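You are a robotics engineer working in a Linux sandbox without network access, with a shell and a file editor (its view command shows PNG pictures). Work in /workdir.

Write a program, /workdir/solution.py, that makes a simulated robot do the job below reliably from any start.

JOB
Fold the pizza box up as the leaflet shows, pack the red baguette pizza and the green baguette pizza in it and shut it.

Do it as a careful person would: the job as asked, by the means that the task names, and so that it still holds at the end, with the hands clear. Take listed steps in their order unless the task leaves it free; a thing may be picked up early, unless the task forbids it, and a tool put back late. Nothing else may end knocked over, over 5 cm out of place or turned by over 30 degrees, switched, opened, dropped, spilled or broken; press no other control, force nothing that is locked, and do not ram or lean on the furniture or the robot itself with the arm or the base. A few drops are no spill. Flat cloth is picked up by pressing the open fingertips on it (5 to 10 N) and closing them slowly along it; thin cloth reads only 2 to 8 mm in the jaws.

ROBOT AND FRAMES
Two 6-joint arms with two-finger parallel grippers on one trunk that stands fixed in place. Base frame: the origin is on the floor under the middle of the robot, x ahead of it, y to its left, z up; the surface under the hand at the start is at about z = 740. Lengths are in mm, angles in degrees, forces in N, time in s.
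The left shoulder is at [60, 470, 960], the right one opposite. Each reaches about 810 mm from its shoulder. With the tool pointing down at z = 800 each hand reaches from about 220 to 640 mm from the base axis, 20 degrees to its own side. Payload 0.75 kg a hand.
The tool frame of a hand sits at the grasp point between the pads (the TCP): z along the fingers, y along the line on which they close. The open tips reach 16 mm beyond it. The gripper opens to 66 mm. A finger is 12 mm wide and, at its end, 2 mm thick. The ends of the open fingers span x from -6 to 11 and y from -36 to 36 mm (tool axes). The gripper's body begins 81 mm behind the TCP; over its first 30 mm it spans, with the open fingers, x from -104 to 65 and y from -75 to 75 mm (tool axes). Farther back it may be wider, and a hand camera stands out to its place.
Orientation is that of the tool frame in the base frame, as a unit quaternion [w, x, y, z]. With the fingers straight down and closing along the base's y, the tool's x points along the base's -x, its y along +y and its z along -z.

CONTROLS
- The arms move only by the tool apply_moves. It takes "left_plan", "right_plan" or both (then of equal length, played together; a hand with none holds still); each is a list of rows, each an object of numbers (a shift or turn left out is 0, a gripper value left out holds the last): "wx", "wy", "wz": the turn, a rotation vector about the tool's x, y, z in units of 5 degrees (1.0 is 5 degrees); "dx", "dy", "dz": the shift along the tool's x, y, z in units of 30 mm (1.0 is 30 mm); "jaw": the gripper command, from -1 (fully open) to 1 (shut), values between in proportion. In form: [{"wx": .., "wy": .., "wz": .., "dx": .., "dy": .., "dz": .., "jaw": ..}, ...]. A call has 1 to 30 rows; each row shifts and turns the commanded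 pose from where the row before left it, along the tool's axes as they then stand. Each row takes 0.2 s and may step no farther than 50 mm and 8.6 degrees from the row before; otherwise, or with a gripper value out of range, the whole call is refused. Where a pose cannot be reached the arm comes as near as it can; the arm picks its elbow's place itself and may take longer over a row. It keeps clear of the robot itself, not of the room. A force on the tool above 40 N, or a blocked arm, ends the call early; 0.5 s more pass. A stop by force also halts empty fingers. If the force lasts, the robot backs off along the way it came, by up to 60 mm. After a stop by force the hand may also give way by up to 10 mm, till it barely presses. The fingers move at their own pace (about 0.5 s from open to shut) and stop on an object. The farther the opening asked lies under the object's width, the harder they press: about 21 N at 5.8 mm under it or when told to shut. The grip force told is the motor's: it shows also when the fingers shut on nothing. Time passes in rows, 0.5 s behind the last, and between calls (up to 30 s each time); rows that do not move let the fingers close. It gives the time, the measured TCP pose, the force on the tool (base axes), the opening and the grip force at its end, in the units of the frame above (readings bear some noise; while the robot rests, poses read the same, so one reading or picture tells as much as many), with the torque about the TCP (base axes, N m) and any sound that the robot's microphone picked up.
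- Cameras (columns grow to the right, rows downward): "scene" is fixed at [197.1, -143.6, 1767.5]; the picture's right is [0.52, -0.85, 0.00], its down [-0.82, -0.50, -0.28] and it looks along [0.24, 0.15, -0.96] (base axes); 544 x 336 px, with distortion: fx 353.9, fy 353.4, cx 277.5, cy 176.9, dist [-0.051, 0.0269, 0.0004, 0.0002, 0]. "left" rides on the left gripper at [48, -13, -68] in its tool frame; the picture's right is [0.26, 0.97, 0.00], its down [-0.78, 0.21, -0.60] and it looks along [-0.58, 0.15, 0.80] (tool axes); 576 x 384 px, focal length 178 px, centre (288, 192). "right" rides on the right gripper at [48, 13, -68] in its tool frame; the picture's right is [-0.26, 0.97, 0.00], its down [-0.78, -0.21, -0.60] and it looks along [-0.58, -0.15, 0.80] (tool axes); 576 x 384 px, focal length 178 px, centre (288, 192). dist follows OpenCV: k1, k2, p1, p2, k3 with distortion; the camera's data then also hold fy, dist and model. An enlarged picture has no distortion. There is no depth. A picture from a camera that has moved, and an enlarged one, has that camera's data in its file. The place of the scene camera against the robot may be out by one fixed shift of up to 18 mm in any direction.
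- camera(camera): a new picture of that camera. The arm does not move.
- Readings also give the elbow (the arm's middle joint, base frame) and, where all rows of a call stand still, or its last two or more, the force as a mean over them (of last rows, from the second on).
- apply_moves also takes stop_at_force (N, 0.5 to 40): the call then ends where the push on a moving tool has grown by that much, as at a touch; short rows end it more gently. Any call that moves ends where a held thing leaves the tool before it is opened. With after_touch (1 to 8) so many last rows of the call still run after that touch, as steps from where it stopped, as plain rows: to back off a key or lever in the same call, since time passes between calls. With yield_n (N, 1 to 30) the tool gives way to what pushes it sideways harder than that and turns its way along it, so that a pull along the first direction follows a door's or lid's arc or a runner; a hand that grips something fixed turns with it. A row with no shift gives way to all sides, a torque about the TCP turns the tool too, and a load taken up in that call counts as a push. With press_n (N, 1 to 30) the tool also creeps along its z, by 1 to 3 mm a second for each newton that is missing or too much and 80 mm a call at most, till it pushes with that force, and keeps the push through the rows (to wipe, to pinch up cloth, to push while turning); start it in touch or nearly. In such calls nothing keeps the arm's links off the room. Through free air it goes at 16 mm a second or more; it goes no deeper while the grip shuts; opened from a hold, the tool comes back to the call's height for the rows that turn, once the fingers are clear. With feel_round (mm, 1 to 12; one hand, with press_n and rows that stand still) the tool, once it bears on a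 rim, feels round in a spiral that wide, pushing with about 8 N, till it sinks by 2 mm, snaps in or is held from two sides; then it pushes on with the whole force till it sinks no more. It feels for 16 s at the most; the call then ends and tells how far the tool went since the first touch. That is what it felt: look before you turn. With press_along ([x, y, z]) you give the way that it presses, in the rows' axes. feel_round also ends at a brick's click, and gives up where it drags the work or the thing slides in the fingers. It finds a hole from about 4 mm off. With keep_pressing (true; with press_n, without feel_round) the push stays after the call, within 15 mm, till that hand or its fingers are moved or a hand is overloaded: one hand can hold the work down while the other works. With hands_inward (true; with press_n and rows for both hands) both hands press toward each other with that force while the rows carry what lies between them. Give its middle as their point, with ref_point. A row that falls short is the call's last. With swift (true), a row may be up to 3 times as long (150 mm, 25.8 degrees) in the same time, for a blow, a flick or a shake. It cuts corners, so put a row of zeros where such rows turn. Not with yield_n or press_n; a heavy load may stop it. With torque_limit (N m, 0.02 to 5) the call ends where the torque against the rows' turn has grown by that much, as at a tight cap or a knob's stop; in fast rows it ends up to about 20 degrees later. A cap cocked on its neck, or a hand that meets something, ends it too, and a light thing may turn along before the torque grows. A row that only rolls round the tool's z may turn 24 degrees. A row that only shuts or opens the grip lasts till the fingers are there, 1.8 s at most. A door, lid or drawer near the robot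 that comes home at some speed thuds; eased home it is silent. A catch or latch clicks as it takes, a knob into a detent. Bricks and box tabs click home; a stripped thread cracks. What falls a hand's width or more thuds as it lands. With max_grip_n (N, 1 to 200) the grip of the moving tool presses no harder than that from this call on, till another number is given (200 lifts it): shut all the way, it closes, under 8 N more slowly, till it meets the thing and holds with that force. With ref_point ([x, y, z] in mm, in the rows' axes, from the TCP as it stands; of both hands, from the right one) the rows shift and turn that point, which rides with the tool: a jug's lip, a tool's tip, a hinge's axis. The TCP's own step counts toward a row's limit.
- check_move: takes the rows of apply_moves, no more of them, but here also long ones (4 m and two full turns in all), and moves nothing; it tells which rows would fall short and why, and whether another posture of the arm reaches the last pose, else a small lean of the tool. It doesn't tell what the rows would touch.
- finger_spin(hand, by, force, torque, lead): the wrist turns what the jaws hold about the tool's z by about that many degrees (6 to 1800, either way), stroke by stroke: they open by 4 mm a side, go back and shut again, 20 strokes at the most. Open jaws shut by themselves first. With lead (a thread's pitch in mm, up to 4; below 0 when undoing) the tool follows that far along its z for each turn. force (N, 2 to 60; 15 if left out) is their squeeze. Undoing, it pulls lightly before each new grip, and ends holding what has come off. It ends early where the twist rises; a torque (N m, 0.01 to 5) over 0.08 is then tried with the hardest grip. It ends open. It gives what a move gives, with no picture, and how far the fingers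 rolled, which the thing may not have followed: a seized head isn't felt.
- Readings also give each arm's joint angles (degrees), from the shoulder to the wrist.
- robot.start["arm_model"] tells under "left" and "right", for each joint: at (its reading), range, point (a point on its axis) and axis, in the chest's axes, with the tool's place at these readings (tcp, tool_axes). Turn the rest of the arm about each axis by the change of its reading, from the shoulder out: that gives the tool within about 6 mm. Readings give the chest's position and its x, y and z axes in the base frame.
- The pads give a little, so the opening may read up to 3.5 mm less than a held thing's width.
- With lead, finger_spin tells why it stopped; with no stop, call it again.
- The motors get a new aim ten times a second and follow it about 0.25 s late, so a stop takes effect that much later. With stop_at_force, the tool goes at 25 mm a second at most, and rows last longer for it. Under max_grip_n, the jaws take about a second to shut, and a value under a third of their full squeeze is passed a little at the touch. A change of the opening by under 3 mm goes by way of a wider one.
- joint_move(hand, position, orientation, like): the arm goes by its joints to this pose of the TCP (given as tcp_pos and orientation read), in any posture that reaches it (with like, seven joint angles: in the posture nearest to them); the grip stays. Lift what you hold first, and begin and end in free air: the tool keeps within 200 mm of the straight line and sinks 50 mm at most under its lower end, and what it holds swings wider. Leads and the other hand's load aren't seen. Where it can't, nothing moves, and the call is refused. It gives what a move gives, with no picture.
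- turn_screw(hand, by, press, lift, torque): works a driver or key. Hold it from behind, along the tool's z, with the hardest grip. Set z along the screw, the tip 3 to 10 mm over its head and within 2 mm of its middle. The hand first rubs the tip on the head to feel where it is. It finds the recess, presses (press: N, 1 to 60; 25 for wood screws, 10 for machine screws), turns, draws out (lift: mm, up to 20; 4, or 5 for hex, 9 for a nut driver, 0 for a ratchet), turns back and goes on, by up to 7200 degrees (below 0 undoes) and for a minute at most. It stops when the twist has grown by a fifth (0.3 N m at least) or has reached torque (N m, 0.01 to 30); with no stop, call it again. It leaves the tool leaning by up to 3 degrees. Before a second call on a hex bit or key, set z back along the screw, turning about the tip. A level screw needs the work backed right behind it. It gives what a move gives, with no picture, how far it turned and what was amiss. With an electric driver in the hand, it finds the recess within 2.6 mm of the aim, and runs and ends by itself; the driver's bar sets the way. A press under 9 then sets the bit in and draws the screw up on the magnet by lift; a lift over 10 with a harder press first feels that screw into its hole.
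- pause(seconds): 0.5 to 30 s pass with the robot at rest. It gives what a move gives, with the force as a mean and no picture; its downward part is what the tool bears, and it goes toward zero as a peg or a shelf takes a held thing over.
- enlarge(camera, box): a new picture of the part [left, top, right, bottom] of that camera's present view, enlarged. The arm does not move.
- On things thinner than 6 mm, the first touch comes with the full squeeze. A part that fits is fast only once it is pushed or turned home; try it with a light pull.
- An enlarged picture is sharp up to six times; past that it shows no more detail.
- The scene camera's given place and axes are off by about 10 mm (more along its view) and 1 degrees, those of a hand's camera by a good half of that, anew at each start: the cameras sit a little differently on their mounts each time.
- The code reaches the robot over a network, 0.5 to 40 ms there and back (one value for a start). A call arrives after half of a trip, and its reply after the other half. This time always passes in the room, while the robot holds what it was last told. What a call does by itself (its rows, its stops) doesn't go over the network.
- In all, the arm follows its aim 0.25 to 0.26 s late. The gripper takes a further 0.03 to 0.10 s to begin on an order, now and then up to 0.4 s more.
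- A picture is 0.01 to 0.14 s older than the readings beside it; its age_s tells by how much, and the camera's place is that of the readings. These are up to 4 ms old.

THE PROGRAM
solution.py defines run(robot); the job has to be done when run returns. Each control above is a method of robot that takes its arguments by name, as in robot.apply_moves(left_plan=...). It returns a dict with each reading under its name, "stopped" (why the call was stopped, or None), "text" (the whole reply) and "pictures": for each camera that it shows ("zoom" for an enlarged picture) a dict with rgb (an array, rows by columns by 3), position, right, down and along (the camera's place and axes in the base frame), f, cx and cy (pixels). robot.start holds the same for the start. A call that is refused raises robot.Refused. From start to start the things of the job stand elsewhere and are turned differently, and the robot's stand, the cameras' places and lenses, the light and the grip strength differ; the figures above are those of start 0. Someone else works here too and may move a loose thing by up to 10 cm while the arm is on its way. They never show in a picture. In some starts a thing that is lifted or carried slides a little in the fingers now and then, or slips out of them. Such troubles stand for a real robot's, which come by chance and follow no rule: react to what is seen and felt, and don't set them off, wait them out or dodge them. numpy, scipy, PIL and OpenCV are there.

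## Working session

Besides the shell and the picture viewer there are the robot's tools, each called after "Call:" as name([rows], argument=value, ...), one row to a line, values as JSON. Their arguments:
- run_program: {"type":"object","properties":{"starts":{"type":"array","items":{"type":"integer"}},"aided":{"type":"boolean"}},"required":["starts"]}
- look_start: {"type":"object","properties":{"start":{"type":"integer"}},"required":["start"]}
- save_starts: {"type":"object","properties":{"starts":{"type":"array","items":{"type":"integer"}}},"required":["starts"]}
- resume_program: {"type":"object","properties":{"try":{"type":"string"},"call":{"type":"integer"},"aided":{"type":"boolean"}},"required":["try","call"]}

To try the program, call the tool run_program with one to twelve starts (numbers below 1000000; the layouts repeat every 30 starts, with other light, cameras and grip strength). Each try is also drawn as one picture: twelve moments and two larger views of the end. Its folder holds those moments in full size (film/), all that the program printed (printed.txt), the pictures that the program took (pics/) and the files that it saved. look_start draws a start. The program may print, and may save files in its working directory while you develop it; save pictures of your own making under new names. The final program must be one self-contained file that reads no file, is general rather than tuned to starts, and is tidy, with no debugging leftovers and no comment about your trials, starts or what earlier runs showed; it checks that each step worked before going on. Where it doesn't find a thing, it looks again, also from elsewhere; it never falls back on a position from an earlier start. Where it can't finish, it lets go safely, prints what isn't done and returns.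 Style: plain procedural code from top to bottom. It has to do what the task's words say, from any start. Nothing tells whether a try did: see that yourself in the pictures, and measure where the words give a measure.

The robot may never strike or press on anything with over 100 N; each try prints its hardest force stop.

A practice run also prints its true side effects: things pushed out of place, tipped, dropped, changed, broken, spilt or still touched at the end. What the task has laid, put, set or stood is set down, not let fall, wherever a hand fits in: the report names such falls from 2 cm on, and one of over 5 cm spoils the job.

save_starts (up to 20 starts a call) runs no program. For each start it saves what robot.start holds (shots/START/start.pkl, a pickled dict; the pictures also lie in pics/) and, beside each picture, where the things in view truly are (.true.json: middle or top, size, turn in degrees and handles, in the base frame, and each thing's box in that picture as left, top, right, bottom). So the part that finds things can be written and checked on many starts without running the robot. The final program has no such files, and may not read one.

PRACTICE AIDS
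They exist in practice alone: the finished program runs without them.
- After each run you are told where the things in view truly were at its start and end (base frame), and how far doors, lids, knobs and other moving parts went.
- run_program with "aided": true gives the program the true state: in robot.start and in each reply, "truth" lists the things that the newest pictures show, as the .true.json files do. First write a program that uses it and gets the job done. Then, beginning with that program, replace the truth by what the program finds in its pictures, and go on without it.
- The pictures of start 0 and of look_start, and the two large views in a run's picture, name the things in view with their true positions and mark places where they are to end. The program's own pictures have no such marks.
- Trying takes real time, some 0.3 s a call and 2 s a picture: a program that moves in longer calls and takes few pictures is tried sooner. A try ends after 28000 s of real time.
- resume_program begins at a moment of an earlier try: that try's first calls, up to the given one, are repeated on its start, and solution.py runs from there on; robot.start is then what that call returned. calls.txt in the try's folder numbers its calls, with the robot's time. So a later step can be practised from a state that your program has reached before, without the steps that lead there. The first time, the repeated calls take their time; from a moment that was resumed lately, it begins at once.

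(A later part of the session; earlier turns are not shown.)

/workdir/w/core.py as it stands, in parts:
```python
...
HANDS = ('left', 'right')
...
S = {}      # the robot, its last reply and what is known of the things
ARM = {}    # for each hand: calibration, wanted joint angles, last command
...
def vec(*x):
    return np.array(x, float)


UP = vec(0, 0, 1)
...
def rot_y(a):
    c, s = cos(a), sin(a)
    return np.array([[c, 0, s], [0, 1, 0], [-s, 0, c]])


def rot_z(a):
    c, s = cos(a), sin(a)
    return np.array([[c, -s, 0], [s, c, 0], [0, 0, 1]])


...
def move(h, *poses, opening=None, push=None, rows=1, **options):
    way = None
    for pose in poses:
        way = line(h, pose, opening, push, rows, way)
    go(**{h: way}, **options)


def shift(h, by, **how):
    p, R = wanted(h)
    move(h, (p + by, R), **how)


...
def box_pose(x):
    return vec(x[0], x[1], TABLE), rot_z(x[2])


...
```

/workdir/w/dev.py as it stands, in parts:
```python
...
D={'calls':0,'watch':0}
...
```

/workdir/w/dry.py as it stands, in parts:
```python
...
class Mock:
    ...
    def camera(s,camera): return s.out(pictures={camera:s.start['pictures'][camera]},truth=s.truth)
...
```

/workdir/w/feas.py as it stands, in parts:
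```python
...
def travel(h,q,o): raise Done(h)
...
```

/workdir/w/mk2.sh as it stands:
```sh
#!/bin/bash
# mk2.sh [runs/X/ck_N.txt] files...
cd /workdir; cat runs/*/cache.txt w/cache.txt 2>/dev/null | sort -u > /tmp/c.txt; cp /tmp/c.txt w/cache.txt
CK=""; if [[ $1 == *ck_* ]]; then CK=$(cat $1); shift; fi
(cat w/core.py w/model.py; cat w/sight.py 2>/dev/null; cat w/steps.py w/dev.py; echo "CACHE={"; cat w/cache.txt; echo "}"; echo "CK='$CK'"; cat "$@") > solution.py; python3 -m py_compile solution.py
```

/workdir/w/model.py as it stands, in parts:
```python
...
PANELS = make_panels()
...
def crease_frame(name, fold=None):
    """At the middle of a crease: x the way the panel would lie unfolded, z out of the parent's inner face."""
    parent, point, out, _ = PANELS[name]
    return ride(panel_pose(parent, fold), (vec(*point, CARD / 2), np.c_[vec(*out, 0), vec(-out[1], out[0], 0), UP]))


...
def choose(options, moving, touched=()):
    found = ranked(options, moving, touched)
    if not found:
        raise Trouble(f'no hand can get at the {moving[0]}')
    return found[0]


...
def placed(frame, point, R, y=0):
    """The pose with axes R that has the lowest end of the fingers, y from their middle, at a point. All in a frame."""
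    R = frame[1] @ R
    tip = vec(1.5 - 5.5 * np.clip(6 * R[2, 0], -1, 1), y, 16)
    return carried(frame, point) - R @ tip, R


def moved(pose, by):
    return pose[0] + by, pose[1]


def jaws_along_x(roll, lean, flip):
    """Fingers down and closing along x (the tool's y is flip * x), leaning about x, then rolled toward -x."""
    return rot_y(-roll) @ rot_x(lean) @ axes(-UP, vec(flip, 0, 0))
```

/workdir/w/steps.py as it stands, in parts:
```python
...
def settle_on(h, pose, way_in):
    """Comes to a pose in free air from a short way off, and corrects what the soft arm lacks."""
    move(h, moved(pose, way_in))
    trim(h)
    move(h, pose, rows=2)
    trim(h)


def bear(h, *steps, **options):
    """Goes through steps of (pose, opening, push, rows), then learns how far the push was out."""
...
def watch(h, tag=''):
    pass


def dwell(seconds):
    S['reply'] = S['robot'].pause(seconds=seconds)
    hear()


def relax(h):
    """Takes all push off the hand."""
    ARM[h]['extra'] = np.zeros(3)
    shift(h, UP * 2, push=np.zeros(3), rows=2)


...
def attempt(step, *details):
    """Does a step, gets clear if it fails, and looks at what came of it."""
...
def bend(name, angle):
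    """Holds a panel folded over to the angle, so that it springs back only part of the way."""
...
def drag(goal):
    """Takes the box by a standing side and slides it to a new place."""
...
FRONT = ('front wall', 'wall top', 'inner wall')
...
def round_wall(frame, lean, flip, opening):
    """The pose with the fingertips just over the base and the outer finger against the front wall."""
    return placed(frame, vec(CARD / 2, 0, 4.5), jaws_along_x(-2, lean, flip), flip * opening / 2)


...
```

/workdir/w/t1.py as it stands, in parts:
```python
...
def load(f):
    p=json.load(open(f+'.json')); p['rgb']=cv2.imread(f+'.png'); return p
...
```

Call:
resume_program(try="066_start22", call=286, aided=true)

```text
start 22: the program ran to its end; ended at 636 s after 52 calls; force stops 0; side effects: none; picture: runs/071_start22/film.png
truly, at the start (base frame, mm): pizza box middle [382.0, 96.0, 741.0], turned 2.0 degrees; red baguette pizza middle [612.0, -184.0, 761.0], turned -52.0 degrees; pizza box inside top [382.0, 98.0, 743.0], turned 2.0 degrees; green baguette pizza middle [573.0, -129.0, 761.0], turned -57.0 degrees; pizza box left back ear middle [260.0, 215.0, 741.0], turned to 0.0 degrees (shut 90.0, open 0.0); pizza box left side middle [264.0, 92.0, 741.0], turned to -0.0 degrees (shut 90.0, open 0.0); pizza box back wall middle [378.0, 219.0, 741.0], turned to -0.0 degrees (shut 90.0, open 0.0); pizza box left lid wing middle [267.0, 337.0, 741.0], turned to 0.0 degrees (shut 90.0, open 0.0); pizza box lid middle [375.0, 337.0, 741.0], turned to 0.0 degrees (shut 90.0, open 0.0); pizza box right back ear middle [496.0, 222.0, 741.0], turned to 0.0 degrees (shut 90.0, open 0.0); pizza box right side middle [500.0, 99.0, 741.0], turned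 to 0.0 degrees (shut 90.0, open 0.0); pizza box left front ear middle [267.0, -30.0, 741.0], turned to -0.0 degrees (shut 90.0, open 0.0); pizza box front wall middle [385.0, -27.0, 741.0], turned to -0.0 degrees (shut 90.0, open 0.0); pizza box wall top middle [386.0, -57.0, 741.0], turned to -0.0 degrees (shut 90.0, open 0.0); pizza box right lid wing middle [483.0, 344.0, 741.0], turned to 0.0 degrees (shut 90.0, open 0.0); pizza box inner wall middle [387.0, -87.0, 741.0], turned to -0.0 degrees (shut 90.0, open 0.0)
truly, at the end (base frame, mm): pizza box middle [400.0, 106.0, 741.0], turned 1.0 degrees; red baguette pizza middle [612.0, -184.0, 761.0], turned -52.0 degrees; pizza box inside top [400.0, 108.0, 743.0], turned 1.0 degrees; green baguette pizza middle [573.0, -129.0, 761.0], turned -57.0 degrees; red napkin middle [386.0, -402.0, 757.0], its own corners [[403.0, -472.0, 741.0], [484.0, -377.0, 764.0], [423.0, -279.0, 741.0], [307.0, -412.0, 741.0]], 34% lying open; pizza box lid flap middle [394.0, 461.0, 742.0], turned to 0.0 degrees (shut 90.0, open 0.0); pizza box left lid wing middle [288.0, 349.0, 742.0], turned to 0.1 degrees (shut 90.0, open 0.0); pizza box lid middle [396.0, 348.0, 742.0], turned to -0.1 degrees (shut 90.0, open 0.0); pizza box right lid wing middle [504.0, 353.0, 742.0], turned to 0.5 degrees (shut 90.0, open 0.0); pizza box left back ear middle [335.0, 195.0, 769.0], turned to 95.8 degrees (shut 90.0, open 0.0); pizza box back wall middle [398.0, 230.0, 742.0], turned to 0.1 degrees (shut 90.0, open 0.0); brown pot lid middle [441.0, 652.0, 747.0], turned 90.0 degrees; pizza box right back ear middle [462.0, 197.0, 769.0], turned to 96.4 degrees (shut 90.0, open 0.0); yellow dish cloth middle [614.0, -403.0, 754.0], its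 own corners [[714.0, -404.0, 751.0], [663.0, -365.0, 741.0], [511.0, -377.0, 741.0], [633.0, -517.0, 742.0]], 37% lying open; blue pot lid middle [536.0, 652.0, 747.0], turned 90.0 degrees; pizza box left side middle [308.0, 105.0, 768.0], turned to 88.4 degrees (shut 90.0, open 0.0)
truly, parts that move: pizza box left back ear turns from 90 (shut) to 0 (open) degrees: 0 at the start, 0 to 95.8 on the way, 95.8 at the end; pizza box left side turns from 90 (shut) to 0 (open) degrees: -0 at the start, -0 to 90.5 on the way, 88.4 at the end; pizza box back wall turns from 90 (shut) to 0 (open) degrees: -0 at the start, -0 to 0.1 on the way, 0.1 at the end; pizza box left lid wing turns from 90 (shut) to 0 (open) degrees: 0 at the start, 0 to 0.1 on the way, 0.1 at the end; pizza box lid turns from 90 (shut) to 0 (open) degrees: 0 at the start, -0.1 to 0 on the way, -0.1 at the end; pizza box right back ear turns from 90 (shut) to 0 (open) degrees: 0 at the start, 0 to 96.5 on the way, 96.4 at the end; pizza box right side turns from 90 (shut) to 0 (open) degrees: 0 at the start, 0 to 90.4 on the way, 88.4 at the end; pizza box left front ear turns from 90 (shut) to 0 (open) degrees: -0 at the start, -0 to 113.3 on the way, 89.6 at the end
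STEP front
  l holds -49,18,3 e -1,2,-1 f 1,0,25 o 0,19 T=0
  r  5,-185,21 e -5,8,0 f -3,-7,7 o 66,0 
  r  0,-159,34 e 0,1,2 f 1,-4,-1 o 66,0 F=9 T=6 I=11
  r  -2,-140,72 e 2,-6,-4 f 2,-2,-4 o 66,1 F=30 T=8 I=12
  r  -4,-119,95 e 4,-5,-1 f 1,-2,-2 o 66,2 F=51
  r  -5,-88,113 e 5,-5,-3 f -2,-5,0 o 66,1 F=73
  r  -3,-60,113 e 3,0,0 f -3,-6,1 o 66,1 F=91
  r  1,-204,89 e -1,3,5 f 2,1,-1 o 66,0 F=50 T=1 I=7
  r  0,-173,64 e 0,-1,-2 f -2,-2,1 o 66,0 F=60
  r  -2,-149,67 e 2,-2,-1 f -2,-3,1 o 66,0 F=73
  r  -3,-130,66 e 3,-1,-1 f -3,-3,1 o 66,0 F=85
  r  -3,-113,60 e 3,-2,2 f -1,-8,3 o 65,0 nfe=109 ffe=108 F=92 T=14 I=16
  r  -3,-106,55 e 3,-2,2 f -2,-6,5 o 66,0 nfe=113 ffe=112 T=30 I=17
  r  -3,-101,48 e 2,-1,3 f -2,-2,6 o 66,1 T=51
  r  -2,-96,44 e 2,3,2 f -4,-5,12 o 57,1 nfe=98 ffe=98 T=66 I=21
  r  2,-86,43 e -2,2,-3 f -7,-6,12 o 42,1 ns=88 fs=88 nfe=101 ffe=100 T=76 I=23
  r  5,-88,28 e -5,6,3 f -4,0,7 o 40,2 ns=90 fs=90 nfe=93 ffe=92 T=98 I=35
  r  7,-88,20 e -7,6,4 f 0,3,3 o 34,1 I=52
  r  7,-90,21 e -7,5,-1 f -3,0,4 o 28,2 F=90 I=60
  r  5,-80,16 e -4,0,-10 f -3,-8,6 o 35,4 nfe=91 T=95 I=50
  r  5,-80,13 e -4,-1,-7 f -3,-10,8 o 35,4 
  r shut 6,-86,12 e -5,0,-6 f 3,0,8 o 23,23 ffe=90 I=66
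  r squeezed 5,-86,12 e -5,1,-6 f 3,-1,6 o 22,21 T=92 I=69
  r shut 0,-87,7 e 0,-3,-1 f 2,-2,6 o 19,22 T=80 I=88
  r squeezed 0,-88,8 e 0,-3,-1 f 1,-2,5 o 18,20 T=78 I=91
  r shut -8,-89,2 e 8,-4,4 f 2,1,4 o 15,17 ns=88 fs=88 T=72 I=100
  r squeezed -8,-92,2 e 7,0,4 f -4,-7,0 o 8,24 I=108
  r held -7,-92,2 e 7,-1,4 f -3,-5,0 o 8,24 
LOOK  337 [400, 106, 741] 1.0 ns=88 fs=88 nfe=90 ffe=90 nbe=96 fbe=96 F=90 T=70 I=109
[ck 16 call 338]
```

```bash
cd /workdir; python3 - <<'E'
import pickle
L=pickle.load(open('runs/071_start22/log.pkl','rb'))
for a,r,b in L[-12:]:
    print(r['time_s'],[k for k in r if not k.startswith(('left','right','chest'))], r.get('sound'), r['right_opening'], [l for l in r['text'].split('\n') if not l.startswith(('left_','right_','time_s','chest'))])
E
grep -il click runs/*/printed.txt
```

```text
602.4 ['stopped', 'text', 'time_s'] None 17.9 []
603.8 ['stopped', 'text', 'time_s'] None 21.5 ["right joints allow a turn about the tool's z of: [120.0, -220.0]"]
605.1 ['stopped', 'text', 'time_s'] None 15.2 ["right joints allow a turn about the tool's z of: [120.0, -220.0]"]
608.6 ['stopped', 'text', 'time_s'] None 8.5 []
615.1 ['stopped', 'text', 'time_s'] None 8.5 []
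616.5 ['stopped', 'text', 'time_s'] None 30.4 ["right joints allow a turn about the tool's z of: [120.0, -220.0]"]
618.0 ['stopped', 'text', 'time_s'] None 30.4 ["right joints allow a turn about the tool's z of: [120.0, -220.0]"]
619.1 ['stopped', 'text', 'time_s'] None 30.4 ["left joints allow a turn about the tool's z of: [160.0, -180.0]"]
620.1 ['stopped', 'text', 'time_s'] None 30.4 ["left joints allow a turn about the tool's z of: [160.0, -180.0]"]
624.8 ['stopped', 'text', 'time_s'] None 66.0 ["right joints allow a turn about the tool's z of: [160.0, -180.0]"]
631.4 ['stopped', 'text', 'time_s'] None 66.0 ["left joints allow a turn about the tool's z of: [180.0, -170.0]"]
634.5 ['stopped', 'text', 'time_s'] None 66.0 ["left joints allow a turn about the tool's z of: [180.0, -160.0]"]
```

```bash
cd /workdir
cat >> w/steps.py <<'E'


def pressing_options(point):
    for h, (lean, heading), flip in product(HANDS, [(0, 0)] + list(product((15, 30), range(0, 360, 45))), (1, -1)):
        R = rot_z(heading) @ rot_y(lean) @ rot_z(-heading) @ jaws_along_x(0, 0, flip)
        pose = placed(S['box'], point, R)
        yield h, lean / 5, [(moved(pose, UP * 30), 0), (pose, 0)], pose


def seat_tabs():
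    """Presses the wall top down, which drives the tabs home in their slots."""
    _, (h, _, _, pose), _, hover = choose(pressing_options(vec(0, -91.5, 57)), FRONT)
    ARM[h]['tip'] = vec(1.5, 0, 16)
    travel(h, hover, 0)
    settle_on(h, moved(pose, UP * 5), UP * 6)
    for push in (4, 12, 20, 26, 30, 30):
        bear(h, (pose, None, -UP * push, 2))
        watch(h, push)
    dwell(10)
    watch(h, 'held')
    relax(h)
    shift(h, UP * 40)
E
cat > w/e25.py <<'E'
STEPS=[('',None,0)]*16+[('seat',seat_tabs,1)]
E
w/mk2.sh runs/071_start22/ck_338.txt w/e25.py
```

```text
(no output)
```

Call:
resume_program(try="071_start22", call=338, aided=true)

```text
start 22: the program ran to its end; ended at 666 s after 15 calls; force stops 0; side effects: none; picture: runs/072_start22/film.png
truly, at the start (base frame, mm): pizza box middle [382.0, 96.0, 741.0], turned 2.0 degrees; red baguette pizza middle [612.0, -184.0, 761.0], turned -52.0 degrees; pizza box inside top [382.0, 98.0, 743.0], turned 2.0 degrees; green baguette pizza middle [573.0, -129.0, 761.0], turned -57.0 degrees; pizza box left back ear middle [260.0, 215.0, 741.0], turned to 0.0 degrees (shut 90.0, open 0.0); pizza box left side middle [264.0, 92.0, 741.0], turned to -0.0 degrees (shut 90.0, open 0.0); pizza box back wall middle [378.0, 219.0, 741.0], turned to -0.0 degrees (shut 90.0, open 0.0); pizza box left lid wing middle [267.0, 337.0, 741.0], turned to 0.0 degrees (shut 90.0, open 0.0); pizza box lid middle [375.0, 337.0, 741.0], turned to 0.0 degrees (shut 90.0, open 0.0); pizza box right back ear middle [496.0, 222.0, 741.0], turned to 0.0 degrees (shut 90.0, open 0.0); pizza box right side middle [500.0, 99.0, 741.0], turned to 0.0 degrees (shut 90.0, open 0.0); pizza box left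 front ear middle [267.0, -30.0, 741.0], turned to -0.0 degrees (shut 90.0, open 0.0); pizza box front wall middle [385.0, -27.0, 741.0], turned to -0.0 degrees (shut 90.0, open 0.0); pizza box wall top middle [386.0, -57.0, 741.0], turned to -0.0 degrees (shut 90.0, open 0.0); pizza box right lid wing middle [483.0, 344.0, 741.0], turned to 0.0 degrees (shut 90.0, open 0.0); pizza box inner wall middle [387.0, -87.0, 741.0], turned to -0.0 degrees (shut 90.0, open 0.0)
truly, at the end (base frame, mm): pizza box middle [403.0, 104.0, 742.0], turned 1.0 degrees; red baguette pizza middle [612.0, -184.0, 761.0], turned -52.0 degrees; pizza box inside top [402.0, 106.0, 743.0], turned 1.0 degrees; green baguette pizza middle [573.0, -129.0, 761.0], turned -57.0 degrees; red napkin middle [386.0, -402.0, 757.0], its own corners [[403.0, -472.0, 741.0], [484.0, -377.0, 764.0], [423.0, -279.0, 741.0], [307.0, -412.0, 741.0]], 34% lying open; pizza box lid flap middle [394.0, 459.0, 742.0], turned to 0.0 degrees (shut 90.0, open 0.0); pizza box left lid wing middle [289.0, 346.0, 742.0], turned to 0.1 degrees (shut 90.0, open 0.0); pizza box lid middle [397.0, 345.0, 741.0], turned to 0.1 degrees (shut 90.0, open 0.0); pizza box right lid wing middle [504.0, 352.0, 742.0], turned to 0.5 degrees (shut 90.0, open 0.0); pizza box left back ear middle [337.0, 193.0, 769.0], turned to 95.8 degrees (shut 90.0, open 0.0); pizza box back wall middle [400.0, 227.0, 742.0], turned to -0.2 degrees (shut 90.0, open 0.0); brown pot lid middle [441.0, 652.0, 747.0], turned 90.0 degrees; pizza box right back ear middle [463.0, 196.0, 769.0], turned to 96.4 degrees (shut 90.0, open 0.0); yellow dish cloth middle [614.0, -403.0, 754.0], its own corners [[714.0, -404.0, 751.0], [663.0, -365.0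, 741.0], [511.0, -377.0, 741.0], [633.0, -517.0, 742.0]], 37% lying open; blue pot lid middle [536.0, 652.0, 747.0], turned 90.0 degrees; pizza box left side middle [310.0, 102.0, 768.0], turned to 88.3 degrees (shut 90.0, open 0.0)
truly, parts that move: pizza box left back ear turns from 90 (shut) to 0 (open) degrees: 0 at the start, 0 to 95.8 on the way, 95.8 at the end; pizza box left side turns from 90 (shut) to 0 (open) degrees: -0 at the start, -0 to 90.5 on the way, 88.3 at the end; pizza box back wall turns from 90 (shut) to 0 (open) degrees: -0 at the start, -0.3 to 0.1 on the way, -0.2 at the end; pizza box left lid wing turns from 90 (shut) to 0 (open) degrees: 0 at the start, 0 to 0.1 on the way, 0.1 at the end; pizza box lid turns from 90 (shut) to 0 (open) degrees: 0 at the start, -0.1 to 0.1 on the way, 0.1 at the end; pizza box right back ear turns from 90 (shut) to 0 (open) degrees: 0 at the start, 0 to 96.5 on the way, 96.4 at the end; pizza box right side turns from 90 (shut) to 0 (open) degrees: 0 at the start, 0 to 90.4 on the way, 88.3 at the end; pizza box left front ear turns from 90 (shut) to 0 (open) degrees: -0 at the start, -0 to 113.3 on the way, 89.6 at the end
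STEP seat
  l 4 -2,-91,58 e 2,0,-1 f -5,4,8 o 0,20 
  l 12 -2,-91,58 e 2,0,-1 f 0,0,15 o 0,20 
  l 20 -2,-91,58 e 2,0,-1 f -3,3,21 o 0,20 
  l 26 -2,-91,58 e 2,-1,-1 f 3,-4,28 o 0,21 
  l 30 -2,-91,58 e 2,-1,-1 f -2,3,26 o 0,20 
  l 30 -2,-91,58 e 2,0,-1 f 2,-2,34 o 0,20 
  l held -2,-91,58 e 2,-1,-1 f 2,-2,32 o 0,20 I=107
LOOK  352 [403, 104, 742] 1.0 ns=88 fs=88 nfe=90 ffe=90 nbe=96 fbe=96 F=90 T=70 I=107
[ck 17 call 353]
```

```bash
cd /workdir; cat > w/e25.py <<'E'
def resq():
    frame=crease_frame('front wall')
    opts=[('right',0,[(moved(round_wall(frame,l,f,30),UP*70),30),(round_wall(frame,l,f,30),30)],(frame,l,f)) for l in (0,) for f in (1,-1)]
    _,(h,_,_,spot),_,hover=choose(opts,list(PANELS))
    ARM[h]['tip']=vec(1.5,0,16)
    travel(h,hover,30)
    p=moved(round_wall(*spot,9.4),UP*12)
    settle_on(h,p,UP*20)
    def w(t):
        watch(h,t); print('     ',[D['T']['pizza box '+n]['now'] for n in ('front wall','wall top','inner wall')],S['reply'][h+'_opening'])
    w('there')
    move(h,p,opening=14,rows=3); w('14')
    for o in (10,7,4,1):
        move(h,p,opening=o,rows=3); dwell(1); w(f'o{o}')
    bear(h,(p,None,-UP*10,3)); w('push')
    bear(h,(p,None,-UP*14,3)); w('push')
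    S['robot'].camera(camera='right')
    for o in (3,5,7,9):
        move(h,p,opening=o,rows=3,push=-UP*5); dwell(1); w(f'o{o}')
    move(h,p,opening=30,rows=3,push=UP*0); w('open')
    shift(h,UP*70)
STEPS=[('',None,0)]*16+[('resq',resq,1)]
E
w/mk2.sh runs/071_start22/ck_338.txt w/e25.py
```

```text
(no output)
```

Call:
resume_program(try="071_start22", call=338, aided=true)

```text
start 22: the program ran to its end; ended at 682 s after 30 calls; force stops 0; side effects: none; picture: runs/073_start22/film.png
truly, at the start (base frame, mm): pizza box middle [382.0, 96.0, 741.0], turned 2.0 degrees; red baguette pizza middle [612.0, -184.0, 761.0], turned -52.0 degrees; pizza box inside top [382.0, 98.0, 743.0], turned 2.0 degrees; green baguette pizza middle [573.0, -129.0, 761.0], turned -57.0 degrees; pizza box left back ear middle [260.0, 215.0, 741.0], turned to 0.0 degrees (shut 90.0, open 0.0); pizza box left side middle [264.0, 92.0, 741.0], turned to -0.0 degrees (shut 90.0, open 0.0); pizza box back wall middle [378.0, 219.0, 741.0], turned to -0.0 degrees (shut 90.0, open 0.0); pizza box left lid wing middle [267.0, 337.0, 741.0], turned to 0.0 degrees (shut 90.0, open 0.0); pizza box lid middle [375.0, 337.0, 741.0], turned to 0.0 degrees (shut 90.0, open 0.0); pizza box right back ear middle [496.0, 222.0, 741.0], turned to 0.0 degrees (shut 90.0, open 0.0); pizza box right side middle [500.0, 99.0, 741.0], turned to 0.0 degrees (shut 90.0, open 0.0); pizza box left front ear middle [267.0, -30.0, 741.0], turned to -0.0 degrees (shut 90.0, open 0.0); pizza box front wall middle [385.0, -27.0, 741.0], turned to -0.0 degrees (shut 90.0, open 0.0); pizza box wall top middle [386.0, -57.0, 741.0], turned to -0.0 degrees (shut 90.0, open 0.0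); pizza box right lid wing middle [483.0, 344.0, 741.0], turned to 0.0 degrees (shut 90.0, open 0.0); pizza box inner wall middle [387.0, -87.0, 741.0], turned to -0.0 degrees (shut 90.0, open 0.0)
truly, at the end (base frame, mm): pizza box middle [400.0, 101.0, 742.0], turned 2.0 degrees; red baguette pizza middle [612.0, -184.0, 761.0], turned -52.0 degrees; pizza box inside top [400.0, 103.0, 743.0], turned 2.0 degrees; green baguette pizza middle [573.0, -129.0, 761.0], turned -57.0 degrees; red napkin middle [386.0, -402.0, 757.0], its own corners [[403.0, -472.0, 741.0], [484.0, -377.0, 764.0], [423.0, -279.0, 741.0], [307.0, -412.0, 741.0]], 34% lying open; pizza box lid flap middle [390.0, 456.0, 742.0], turned to 0.0 degrees (shut 90.0, open 0.0); pizza box left lid wing middle [285.0, 342.0, 742.0], turned to 0.1 degrees (shut 90.0, open 0.0); pizza box lid middle [393.0, 342.0, 741.0], turned to 0.1 degrees (shut 90.0, open 0.0); pizza box right lid wing middle [501.0, 349.0, 742.0], turned to 0.5 degrees (shut 90.0, open 0.0); pizza box left back ear middle [334.0, 189.0, 769.0], turned to 95.6 degrees (shut 90.0, open 0.0); pizza box back wall middle [396.0, 224.0, 742.0], turned to -0.2 degrees (shut 90.0, open 0.0); brown pot lid middle [441.0, 652.0, 747.0], turned 90.0 degrees; pizza box right back ear middle [460.0, 193.0, 769.0], turned to 96.2 degrees (shut 90.0, open 0.0); yellow dish cloth middle [614.0, -403.0, 754.0], its own corners [[714.0, -404.0, 751.0], [663.0, -365.0, 741.0], [511.0, -377.0, 741.0], [633.0, -517.0, 742.0]], 37% lying open; blue pot lid middle [536.0, 652.0, 747.0], turned 90.0 degrees; pizza box left side middle [308.0, 98.0, 768.0], turned to 88.6 degrees (shut 90.0, open 0.0)
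truly, parts that move: pizza box left back ear turns from 90 (shut) to 0 (open) degrees: 0 at the start, 0 to 95.8 on the way, 95.6 at the end; pizza box left side turns from 90 (shut) to 0 (open) degrees: -0 at the start, -0 to 88.6 on the way, 88.6 at the end; pizza box back wall turns from 90 (shut) to 0 (open) degrees: -0 at the start, -1.1 to 0.1 on the way, -0.2 at the end; pizza box left lid wing turns from 90 (shut) to 0 (open) degrees: 0 at the start, 0 to 0.1 on the way, 0.1 at the end; pizza box lid turns from 90 (shut) to 0 (open) degrees: 0 at the start, -0.1 to 0.1 on the way, 0.1 at the end; pizza box right back ear turns from 90 (shut) to 0 (open) degrees: 0 at the start, 0 to 96.4 on the way, 96.2 at the end; pizza box right side turns from 90 (shut) to 0 (open) degrees: 0 at the start, 0 to 88.6 on the way, 88.6 at the end; pizza box left front ear turns from 90 (shut) to 0 (open) degrees: -0 at the start, -0 to -0 on the way, -0 at the end
STEP resq
  r there -1,-94,20 e 1,1,-2 f -2,-4,1 o 30,0 
      [89.8, 69.6, 108.6] 30.2
  r 14 -2,-96,14 e 2,2,4 f -2,-3,1 o 14,0 
      [89.8, 69.6, 108.5] 14.2
  r o10 -2,-96,14 e 2,2,4 f -3,-4,2 o 11,2 
      [89.8, 69.6, 108.5] 10.9
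  r o7 -1,-95,13 e 1,2,5 f 0,0,4 o 9,11 
      [89.9, 69.5, 109.1] 9.3
  r o4 -1,-96,13 e 1,3,5 f -3,-3,1 o 9,19 T=72
      [89.9, 71.7, 108.4] 8.7
  r o1 -1,-96,13 e 1,3,5 f -3,-3,0 o 9,19 
      [89.9, 71.7, 108.4] 8.7
  r push -1,-96,13 e 1,3,5 f -3,-2,13 o 9,18 
      [89.9, 72.2, 108.0] 8.7
  r push -1,-96,13 e 1,2,5 f 2,3,17 o 9,19 t1 
      [89.9, 72.8, 107.4] 8.7
  r o3 -1,-96,13 e 1,3,5 f -3,-2,6 o 9,19 t1 T=73 I=107
      [89.8, 73.3, 106.9] 8.7
  r o5 -1,-96,13 e 1,3,5 f -2,-3,6 o 9,19 t1 
      [89.8, 73.4, 106.8] 8.7
  r o7 -1,-96,13 e 1,3,5 f -3,-2,7 o 9,20 t1 
      [89.8, 73.5, 106.8] 8.7
  r o9 -2,-98,8 e 1,5,10 f 0,0,4 o 9,2 T=76 I=104
      [89.7, 76.5, 103.8] 9.3
  r open -1,-98,5 e 1,5,13 f 1,1,0 o 30,0 
      [89.6, 76.7, 102.3] 30.2
LOOK  367 [400, 101, 742] 2.0 ns=89 fs=89 nfe=90? ffe=90 nbe=96 fbe=96 F=90 T=77 I=102
[ck 17 call 368]
```

```bash
cd /workdir; cat > w/e25.py <<'E'
STEPS=[('',None,0)]*17+[('seat',seat_tabs,1)]
E
w/mk2.sh runs/073_start22/ck_368.txt w/e25.py
```

```text
(no output)
```

Call:
resume_program(try="073_start22", call=368, aided=true)

```text
start 22: the program ran to its end; ended at 712 s after 15 calls; force stops 0; side effects: none; picture: runs/074_start22/film.png
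truly, at the start (base frame, mm): pizza box middle [382.0, 96.0, 741.0], turned 2.0 degrees; red baguette pizza middle [612.0, -184.0, 761.0], turned -52.0 degrees; pizza box inside top [382.0, 98.0, 743.0], turned 2.0 degrees; green baguette pizza middle [573.0, -129.0, 761.0], turned -57.0 degrees; pizza box left back ear middle [260.0, 215.0, 741.0], turned to 0.0 degrees (shut 90.0, open 0.0); pizza box left side middle [264.0, 92.0, 741.0], turned to -0.0 degrees (shut 90.0, open 0.0); pizza box back wall middle [378.0, 219.0, 741.0], turned to -0.0 degrees (shut 90.0, open 0.0); pizza box left lid wing middle [267.0, 337.0, 741.0], turned to 0.0 degrees (shut 90.0, open 0.0); pizza box lid middle [375.0, 337.0, 741.0], turned to 0.0 degrees (shut 90.0, open 0.0); pizza box right back ear middle [496.0, 222.0, 741.0], turned to 0.0 degrees (shut 90.0, open 0.0); pizza box right side middle [500.0, 99.0, 741.0], turned to 0.0 degrees (shut 90.0, open 0.0); pizza box left front ear middle [267.0, -30.0, 741.0], turned to -0.0 degrees (shut 90.0, open 0.0); pizza box front wall middle [385.0, -27.0, 741.0], turned to -0.0 degrees (shut 90.0, open 0.0); pizza box wall top middle [386.0, -57.0, 741.0], turned to -0.0 degrees (shut 90.0, open 0.0); pizza box right lid wing middle [483.0, 344.0, 741.0], turned to 0.0 degrees (shut 90.0, open 0.0); pizza box inner wall middle [387.0, -87.0, 741.0], turned to -0.0 degrees (shut 90.0, open 0.0)
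truly, at the end (base frame, mm): pizza box middle [400.0, 101.0, 741.0], turned 2.0 degrees; red baguette pizza middle [612.0, -184.0, 761.0], turned -52.0 degrees; pizza box inside top [400.0, 103.0, 743.0], turned 2.0 degrees; green baguette pizza middle [573.0, -129.0, 761.0], turned -57.0 degrees; red napkin middle [386.0, -402.0, 757.0], its own corners [[403.0, -472.0, 741.0], [484.0, -377.0, 764.0], [423.0, -279.0, 741.0], [307.0, -412.0, 741.0]], 34% lying open; pizza box lid flap middle [390.0, 456.0, 742.0], turned to 0.0 degrees (shut 90.0, open 0.0); pizza box left lid wing middle [285.0, 343.0, 742.0], turned to 0.1 degrees (shut 90.0, open 0.0); pizza box lid middle [393.0, 342.0, 741.0], turned to -0.0 degrees (shut 90.0, open 0.0); pizza box right lid wing middle [501.0, 349.0, 742.0], turned to 0.5 degrees (shut 90.0, open 0.0); pizza box left back ear middle [335.0, 190.0, 768.0], turned to 95.6 degrees (shut 90.0, open 0.0); pizza box back wall middle [396.0, 224.0, 741.0], turned to 0.0 degrees (shut 90.0, open 0.0); brown pot lid middle [441.0, 652.0, 747.0], turned 90.0 degrees; pizza box right back ear middle [460.0, 193.0, 768.0], turned to 96.2 degrees (shut 90.0, open 0.0); yellow dish cloth middle [614.0, -403.0, 754.0], its own corners [[714.0, -404.0, 751.0], [663.0, -365.0, 741.0], [511.0, -377.0, 741.0], [633.0, -517.0, 742.0]], 37% lying open; blue pot lid middle [536.0, 652.0, 747.0], turned 90.0 degrees; pizza box left side middle [308.0, 98.0, 768.0], turned to 89.3 degrees (shut 90.0, open 0.0)
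truly, parts that move: pizza box left back ear turns from 90 (shut) to 0 (open) degrees: 0 at the start, 0 to 95.8 on the way, 95.6 at the end; pizza box left side turns from 90 (shut) to 0 (open) degrees: -0 at the start, -0 to 89.3 on the way, 89.3 at the end; pizza box back wall turns from 90 (shut) to 0 (open) degrees: -0 at the start, -1.1 to 0.1 on the way, 0 at the end; pizza box left lid wing turns from 90 (shut) to 0 (open) degrees: 0 at the start, 0 to 0.1 on the way, 0.1 at the end; pizza box lid turns from 90 (shut) to 0 (open) degrees: 0 at the start, -0.1 to 0.2 on the way, -0 at the end; pizza box right back ear turns from 90 (shut) to 0 (open) degrees: 0 at the start, 0 to 96.4 on the way, 96.2 at the end; pizza box right side turns from 90 (shut) to 0 (open) degrees: 0 at the start, 0 to 89.3 on the way, 89.3 at the end; pizza box left front ear turns from 90 (shut) to 0 (open) degrees: -0 at the start, -0 to -0 on the way, -0 at the end
STEP seat
   TEXT 688.8 heard: click, click
  l 4 -1,-92,57 e 1,0,0 f -1,1,11 o 0,18 T=81 I=98
  l 12 -1,-92,57 e 1,0,0 f 0,0,15 o 0,18 
  l 20 -1,-92,57 e 1,0,0 f 1,0,20 o 0,18 T=83 I=96
  l 26 -1,-91,56 e 1,-1,1 f -1,2,23 o 0,18 T=89 I=90
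  l 30 -1,-91,56 e 1,-1,1 f -1,1,30 o 0,18 
  l 30 -1,-91,56 e 1,-1,1 f 1,-2,32 o 0,18 
  l held -1,-90,56 e 1,-1,1 f 0,-2,30 o 0,19 
LOOK  382 [400, 101, 741] 2.0 ns=89 fs=89 nfe=90? ffe=90 nbe=96 fbe=96 F=90 T=90 I=89
[ck 18 call 383]
```

```bash
cd /workdir
cat > w/e25.py <<'E'
def lifts(n,goal=28):
    for k in range(5):
        if S['fold'][n]<goal: attempt(lift,n)
STEPS=[('',None,0)]*18+[('drag',lambda:drag(box_pose((420,100,0))),0),
('lift fw',lambda:lifts('far wing'),1),('bend fw',lambda:bend('far wing',145),1),
('lift nw',lambda:lifts('near wing'),1),('bend nw',lambda:bend('near wing',145),0),
('lift flap',lambda:lifts('flap'),1),('bend flap',lambda:bend('flap',108),0)]
E
w/mk2.sh runs/074_start22/ck_383.txt w/e25.py
```

```text
(no output)
```

Call:
resume_program(try="074_start22", call=383, aided=true)

```text
start 22: the program ran to its end; ended at 1029 s after 172 calls; force stops 0; side effects: none; picture: runs/075_start22/film.png
truly, at the start (base frame, mm): pizza box middle [382.0, 96.0, 741.0], turned 2.0 degrees; red baguette pizza middle [612.0, -184.0, 761.0], turned -52.0 degrees; pizza box inside top [382.0, 98.0, 743.0], turned 2.0 degrees; green baguette pizza middle [573.0, -129.0, 761.0], turned -57.0 degrees; pizza box left back ear middle [260.0, 215.0, 741.0], turned to 0.0 degrees (shut 90.0, open 0.0); pizza box left side middle [264.0, 92.0, 741.0], turned to -0.0 degrees (shut 90.0, open 0.0); pizza box back wall middle [378.0, 219.0, 741.0], turned to -0.0 degrees (shut 90.0, open 0.0); pizza box left lid wing middle [267.0, 337.0, 741.0], turned to 0.0 degrees (shut 90.0, open 0.0); pizza box lid middle [375.0, 337.0, 741.0], turned to 0.0 degrees (shut 90.0, open 0.0); pizza box right back ear middle [496.0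, 222.0, 741.0], turned to 0.0 degrees (shut 90.0, open 0.0); pizza box right side middle [500.0, 99.0, 741.0], turned to 0.0 degrees (shut 90.0, open 0.0); pizza box left front ear middle [267.0, -30.0, 741.0], turned to -0.0 degrees (shut 90.0, open 0.0); pizza box front wall middle [385.0, -27.0, 741.0], turned to -0.0 degrees (shut 90.0, open 0.0); pizza box wall top middle [386.0, -57.0, 741.0], turned to -0.0 degrees (shut 90.0, open 0.0); pizza box right lid wing middle [483.0, 344.0, 741.0], turned to 0.0 degrees (shut 90.0, open 0.0); pizza box inner wall middle [387.0, -87.0, 741.0], turned to -0.0 degrees (shut 90.0, open 0.0)
truly, at the end (base frame, mm): pizza box middle [421.0, 81.0, 741.0], turned 2.0 degrees; red baguette pizza middle [612.0, -184.0, 761.0], turned -52.0 degrees; pizza box inside top [421.0, 82.0, 743.0], turned 2.0 degrees; green baguette pizza middle [573.0, -129.0, 761.0], turned -57.0 degrees; red napkin middle [386.0, -402.0, 757.0], its own corners [[403.0, -472.0, 741.0], [484.0, -377.0, 764.0], [423.0, -279.0, 741.0], [307.0, -412.0, 741.0]], 34% lying open; pizza box lid flap middle [410.0, 423.0, 761.0], turned to 62.2 degrees (shut 90.0, open 0.0); pizza box left lid wing middle [325.0, 323.0, 762.0], turned to 85.7 degrees (shut 90.0, open 0.0); pizza box lid middle [414.0, 322.0, 741.0], turned to 0.0 degrees (shut 90.0, open 0.0); pizza box right lid wing middle [503.0, 328.0, 762.0], turned to 83.4 degrees (shut 90.0, open 0.0); pizza box left back ear middle [356.0, 169.0, 768.0], turned to 94.8 degrees (shut 90.0, open 0.0); brown pot lid middle [441.0, 652.0, 747.0], turned 90.0 degrees; pizza box back wall middle [417.0, 204.0, 741.0], turned to -0.0 degrees (shut 90.0, open 0.0); yellow dish cloth middle [614.0,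 -403.0, 754.0], its own corners [[714.0, -404.0, 751.0], [663.0, -365.0, 741.0], [511.0, -377.0, 741.0], [633.0, -517.0, 742.0]], 37% lying open; pizza box right back ear middle [481.0, 173.0, 768.0], turned to 95.5 degrees (shut 90.0, open 0.0); blue pot lid middle [536.0, 652.0, 747.0], turned 90.0 degrees; brown pot lid middle [441.0, 740.0, 747.0], turned 90.0 degrees
truly, parts that move: pizza box left back ear turns from 90 (shut) to 0 (open) degrees: 0 at the start, 0 to 95.6 on the way, 94.8 at the end; pizza box left side turns from 90 (shut) to 0 (open) degrees: -0 at the start, -0 to 89.8 on the way, 89.5 at the end; pizza box back wall turns from 90 (shut) to 0 (open) degrees: -0 at the start, -0.7 to 0.2 on the way, -0 at the end; pizza box left lid wing turns from 90 (shut) to 0 (open) degrees: 0 at the start, 0 to 144.6 on the way, 85.7 at the end; pizza box lid turns from 90 (shut) to 0 (open) degrees: 0 at the start, 0 to 1.4 on the way, 0 at the end; pizza box right back ear turns from 90 (shut) to 0 (open) degrees: 0 at the start, 0 to 96.2 on the way, 95.5 at the end; pizza box right side turns from 90 (shut) to 0 (open) degrees: 0 at the start, 0 to 89.3 on the way, 89.2 at the end; pizza box left front ear turns from 90 (shut) to 0 (open) degrees: -0 at the start, -0 to -0 on the way, -0 at the end

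  l 10 -66,255,-1 e -6,-5,3 f -1,-1,4 o 0,4 
LOOK  455 [415, 98, 742] 3.0 ns=90 fs=89 nfe=90? ffe=90? nbe=95 fbe=96 F=90? T=90? I=89 fw=84
  l landed (0, 1) 21 -82,252,4 e -1,-2,-1 f -1,1,16 o 58,0 
  l level -2.1 -29 -82,252,4 e -1,-2,-1 f -3,-2,17 o 57,0 
  l level -2.7 30 -81,252,4 e -2,-2,-1 f -2,1,20 o 58,0 
  l grip -76,251,3 e -3,-1,-1 f -11,2,22 o 43,15 
  l 10 -73,250,2 e -3,-1,0 f -9,-1,17 o 43,15 nw=13
  l 21 -73,250,2 e -3,-1,0 f -7,0,23 o 42,14 nw=23
   STOP 866.2 stopped in row 3 (left hand): the held thing left the tool; the commanded pose is now the 
LOOK  471 [419, 95, 742] 3.0 ns=90 fs=89 nfe=90? ffe=90? nbe=95 fbe=96 F=90? T=90? I=89 nw=9 fw=84
  l landed (0, 1) 48 -80,251,3 e -2,0,-1 f -4,4,21 o 56,0 
  l grip -79,251,4 e 0,0,-1 f -6,-1,18 o 45,15 
  l 12 -80,251,2 e 3,0,0 f -7,-1,16 o 42,14 nw=23
  l 24 -80,251,2 e 4,0,0 f -6,0,23 o 42,15 nw=35
  l 36 -80,250,1 e 4,0,0 f -5,1,19 o 42,14 nw=47
  l 48 -80,250,0 e 4,0,0 f -7,-1,19 o 41,14 nw=59
LOOK  486 [420, 94, 742] 2.0 ns=90 fs=89 nfe=90? ffe=90? nbe=95 fbe=96 F=90? T=90? I=90 nw=33 fw=84
[ck 22 call 487] STEP bend nw
   STOP 913.3 stopped in row 10 (left hand): the held thing left the tool; the commanded pose is now the
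LOOK  502 [417, 92, 741] 2.0 ns=90 fs=89 nfe=90? ffe=90? nbe=95 fbe=96 F=90? T=90 I=90? nw=86 fw=83
[ck 23 call 503] STEP lift flap
  l landed (0, 1) 21 -3,329,3 e 3,0,0 f -1,1,17 o 58,0 
  l level -2.1 -29 -3,329,3 e 3,0,0 f -1,5,24 o 57,0 
  l level -2.7 -31 -3,329,3 e 3,0,0 f 0,6,22 o 57,0 
  l level -3.2 29 -4,328,3 e 3,0,-1 f -1,4,22 o 58,0 
  l grip -4,330,3 e 3,-5,-1 f -1,10,25 o 48,17 
  l 10 -3,326,3 e 3,-2,0 f -2,6,19 o 47,15 flap=16
  l 21 -4,329,2 e 4,-5,1 f -1,6,19 o 42,15 flap=26
LOOK  519 [423, 86, 742] 3.0 ns=90? fs=89? nfe=90? ffe=90? nbe=95 fbe=96 F=90? T=90? I=90? nw=86 fw=83 flap=10
  l landed (0, 1) 48 -2,328,3 e 2,1,0 f -3,1,22 o 56,0 
  l grip -2,325,3 e 1,0,0 f -1,5,20 o 50,18 
  l 12 -2,324,3 e 2,1,0 f -1,5,22 o 49,14 flap=26
  l 24 -2,327,1 e 2,-2,1 f -1,8,20 o 42,14 flap=36
  l 36 -2,327,0 e 2,-5,0 f -1,8,23 o 42,15 flap=48
  l 48 -2,327,0 e 2,-5,0 f 1,6,23 o 41,15 flap=60
LOOK  534 [423, 80, 741] 2.0 ns=90 fs=89? nfe=90? ffe=90? nbe=95 fbe=96 F=90? T=90? I=90? nw=86 fw=83 flap=34
[ck 24 call 535] STEP bend flap
   STOP 997.5 stopped in row 10 (left hand): the held thing left the tool; the commanded pose is now the
LOOK  554 [421, 81, 741] 2.0 ns=90 fs=89? nfe=90? ffe=90? nbe=95 fbe=96 F=90? T=90? I=90? nw=86 fw=83 flap=62
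[ck 25 call 555]
```

```bash
cd /workdir; head -60 runs/075_start22/printed.txt; ls runs/075_start22
```

```text
STEP drag
LOOK  393 [421, 101, 741] 0.0 ns=90 fs=89 nfe=90? ffe=90 nbe=96 fbe=96 F=90 T=90 I=89
[ck 19 call 394] STEP lift fw
  l landed (0, 1) 21 82,250,3 e 1,0,0 f 1,1,18 o 58,0 
  l level -2.1 -32 82,251,3 e 2,0,0 f 5,0,26 o 57,0 
  l level -2.7 12 82,251,3 e 1,0,0 f -1,2,25 o 58,0 
  l grip 80,251,3 e -1,-1,0 f 12,-2,19 o 51,15 
  l 10 78,251,3 e 2,-1,1 f 7,-1,25 o 50,15 fw=16
  l 21 78,251,3 e 2,-1,0 f 6,0,27 o 50,15 fw=28
LOOK  409 [416, 100, 742] 1.0 ns=90 fs=89 nfe=90? ffe=90? nbe=96 fbe=96 F=90? T=90? I=89? fw=12
  l landed (15, 1) 48 82,256,4 e 1,-1,1 f -2,1,17 o 58,1 
  l grip 80,256,3 e -1,-1,1 f 10,0,17 o 53,15 
  l 12 79,256,3 e 1,-1,1 f 4,0,27 o 52,14 fw=29
  l 24 80,255,3 e 0,-1,1 f 12,0,14 o 44,9 fw=41
  l 36 79,255,1 e -4,-1,1 f 11,-1,28 o 41,14 fw=51
  l 48 79,255,0 e -5,-1,1 f 6,0,30 o 41,14 fw=63
LOOK  424 [414, 97, 742] 2.0 ns=90 fs=89 nfe=90? ffe=90? nbe=96 fbe=96 F=90? T=90? I=89? fw=36
[ck 20 call 425] STEP bend fw
   STOP 797.5 stopped in row 10 (left hand): the held thing left the tool; the commanded pose is now the
  l shut 98,256,21 e -11,-1,2 f 2,-2,7 o 2,26 fw=86
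  l roll 27 88,256,19 e -10,0,2 f -1,-2,8 o 2,26 fw=116
  l roll 49 72,257,14 e -1,-1,1 f 2,0,7 o 2,26 fw=138
  l roll 54 69,256,15 e 1,-1,-2 f 2,2,20 o 2,26 t1 fw=142
LOOK  440 [412, 96, 742] 3.0 ns=90 fs=89 nfe=90? ffe=90? nbe=95 fbe=96 F=90? T=90? I=89? fw=84
[ck 21 call 441] STEP lift nw
  l landed (0, 1) 21 -82,253,4 e -1,-3,-1 f 1,1,17 o 58,0 
  l level -2.1 -30 -82,253,4 e -2,-3,-1 f -5,0,17 o 57,0 
  l level -2.7 -28 -81,253,3 e -2,-3,-1 f -5,3,22 o 57,0 
  l level -3.2 35 -81,253,4 e -2,-3,-1 f -4,0,19 o 58,2 
  l grip -76,252,4 e -3,-3,-1 f -11,2,20 o 36,15 
  l 10 -66,255,-1 e -6,-5,3 f -1,-1,4 o 0,4 
LOOK  455 [415, 98, 742] 3.0 ns=90 fs=89 nfe=90? ffe=90? nbe=95 fbe=96 F=90? T=90? I=89 fw=84
  l landed (0, 1) 21 -82,252,4 e -1,-2,-1 f -1,1,16 o 58,0 
  l level -2.1 -29 -82,252,4 e -1,-2,-1 f -3,-2,17 o 57,0 
  l level -2.7 30 -81,252,4 e -2,-2,-1 f -2,1,20 o 58,0 
  l grip -76,251,3 e -3,-1,-1 f -11,2,22 o 43,15 
  l 10 -73,250,2 e -3,-1,0 f -9,-1,17 o 43,15 nw=13
  l 21 -73,250,2 e -3,-1,0 f -7,0,23 o 42,14 nw=23
   STOP 866.2 stopped in row 3 (left hand): the held thing left the tool; the commanded pose is now the 
LOOK  471 [419, 95, 742] 3.0 ns=90 fs=89 nfe=90? ffe=90? nbe=95 fbe=96 F=90? T=90? I=89 nw=9 fw=84
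  l landed (0, 1) 48 -80,251,3 e -2,0,-1 f -4,4,21 o 56,0 
  l grip -79,251,4 e 0,0,-1 f -6,-1,18 o 45,15 
  l 12 -80,251,2 e 3,0,0 f -7,-1,16 o 42,14 nw=23
  l 24 -80,251,2 e 4,0,0 f -6,0,23 o 42,15 nw=35
  l 36 -80,250,1 e 4,0,0 f -5,1,19 o 42,14 nw=47
  l 48 -80,250,0 e 4,0,0 f -7,-1,19 o 41,14 nw=59
LOOK  486 [420, 94, 742] 2.0 ns=90 fs=89 nfe=90? ffe=90? nbe=95 fbe=96 F=90? T=90? I=90 nw=33 fw=84
[ck 22 call 487] STEP bend nw
   STOP 913.3 stopped in row 10 (left hand): the held thing left the tool; the commanded pose is now the
LOOK  502 [417, 92, 741] 2.0 ns=90 fs=89 nfe=90? ffe=90? nbe=95 fbe=96 F=90? T=90 I=90? nw=86 fw=83
[ck 23 call 503] STEP lift flap
  l landed (0, 1) 21 -3,329,3 e 3,0,0 f -1,1,17 o 58,0 
  l level -2.1 -29 -3,329,3 e 3,0,0 f -1,5,24 o 57,0 
  l level -2.7 -31 -3,329,3 e 3,0,0 f 0,6,22 o 57,0 
  l level -3.2 29 -4,328,3 e 3,0,-1 f -1,4,22 o 58,0 
  l grip -4,330,3 e 3,-5,-1 f -1,10,25 o 48,17 
  l 10 -3,326,3 e 3,-2,0 f -2,6,19 o 47,15 flap=16
  l 21 -4,329,2 e 4,-5,1 f -1,6,19 o 42,15 flap=26
LOOK  519 [423, 86, 742] 3.0 ns=90? fs=89? nfe=90? ffe=90? nbe=95 fbe=96 F=90? T=90? I=90? nw=86 fw=83 flap=10
  l landed (0, 1) 48 -2,328,3 e 2,1,0 f -3,1,22 o 56,0 
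calls.txt
ck_394.txt
ck_425.txt
ck_441.txt
ck_487.txt
ck_503.txt
ck_535.txt
ck_555.txt
film
film.png
log.pkl
pics
printed.txt
solution.py
```

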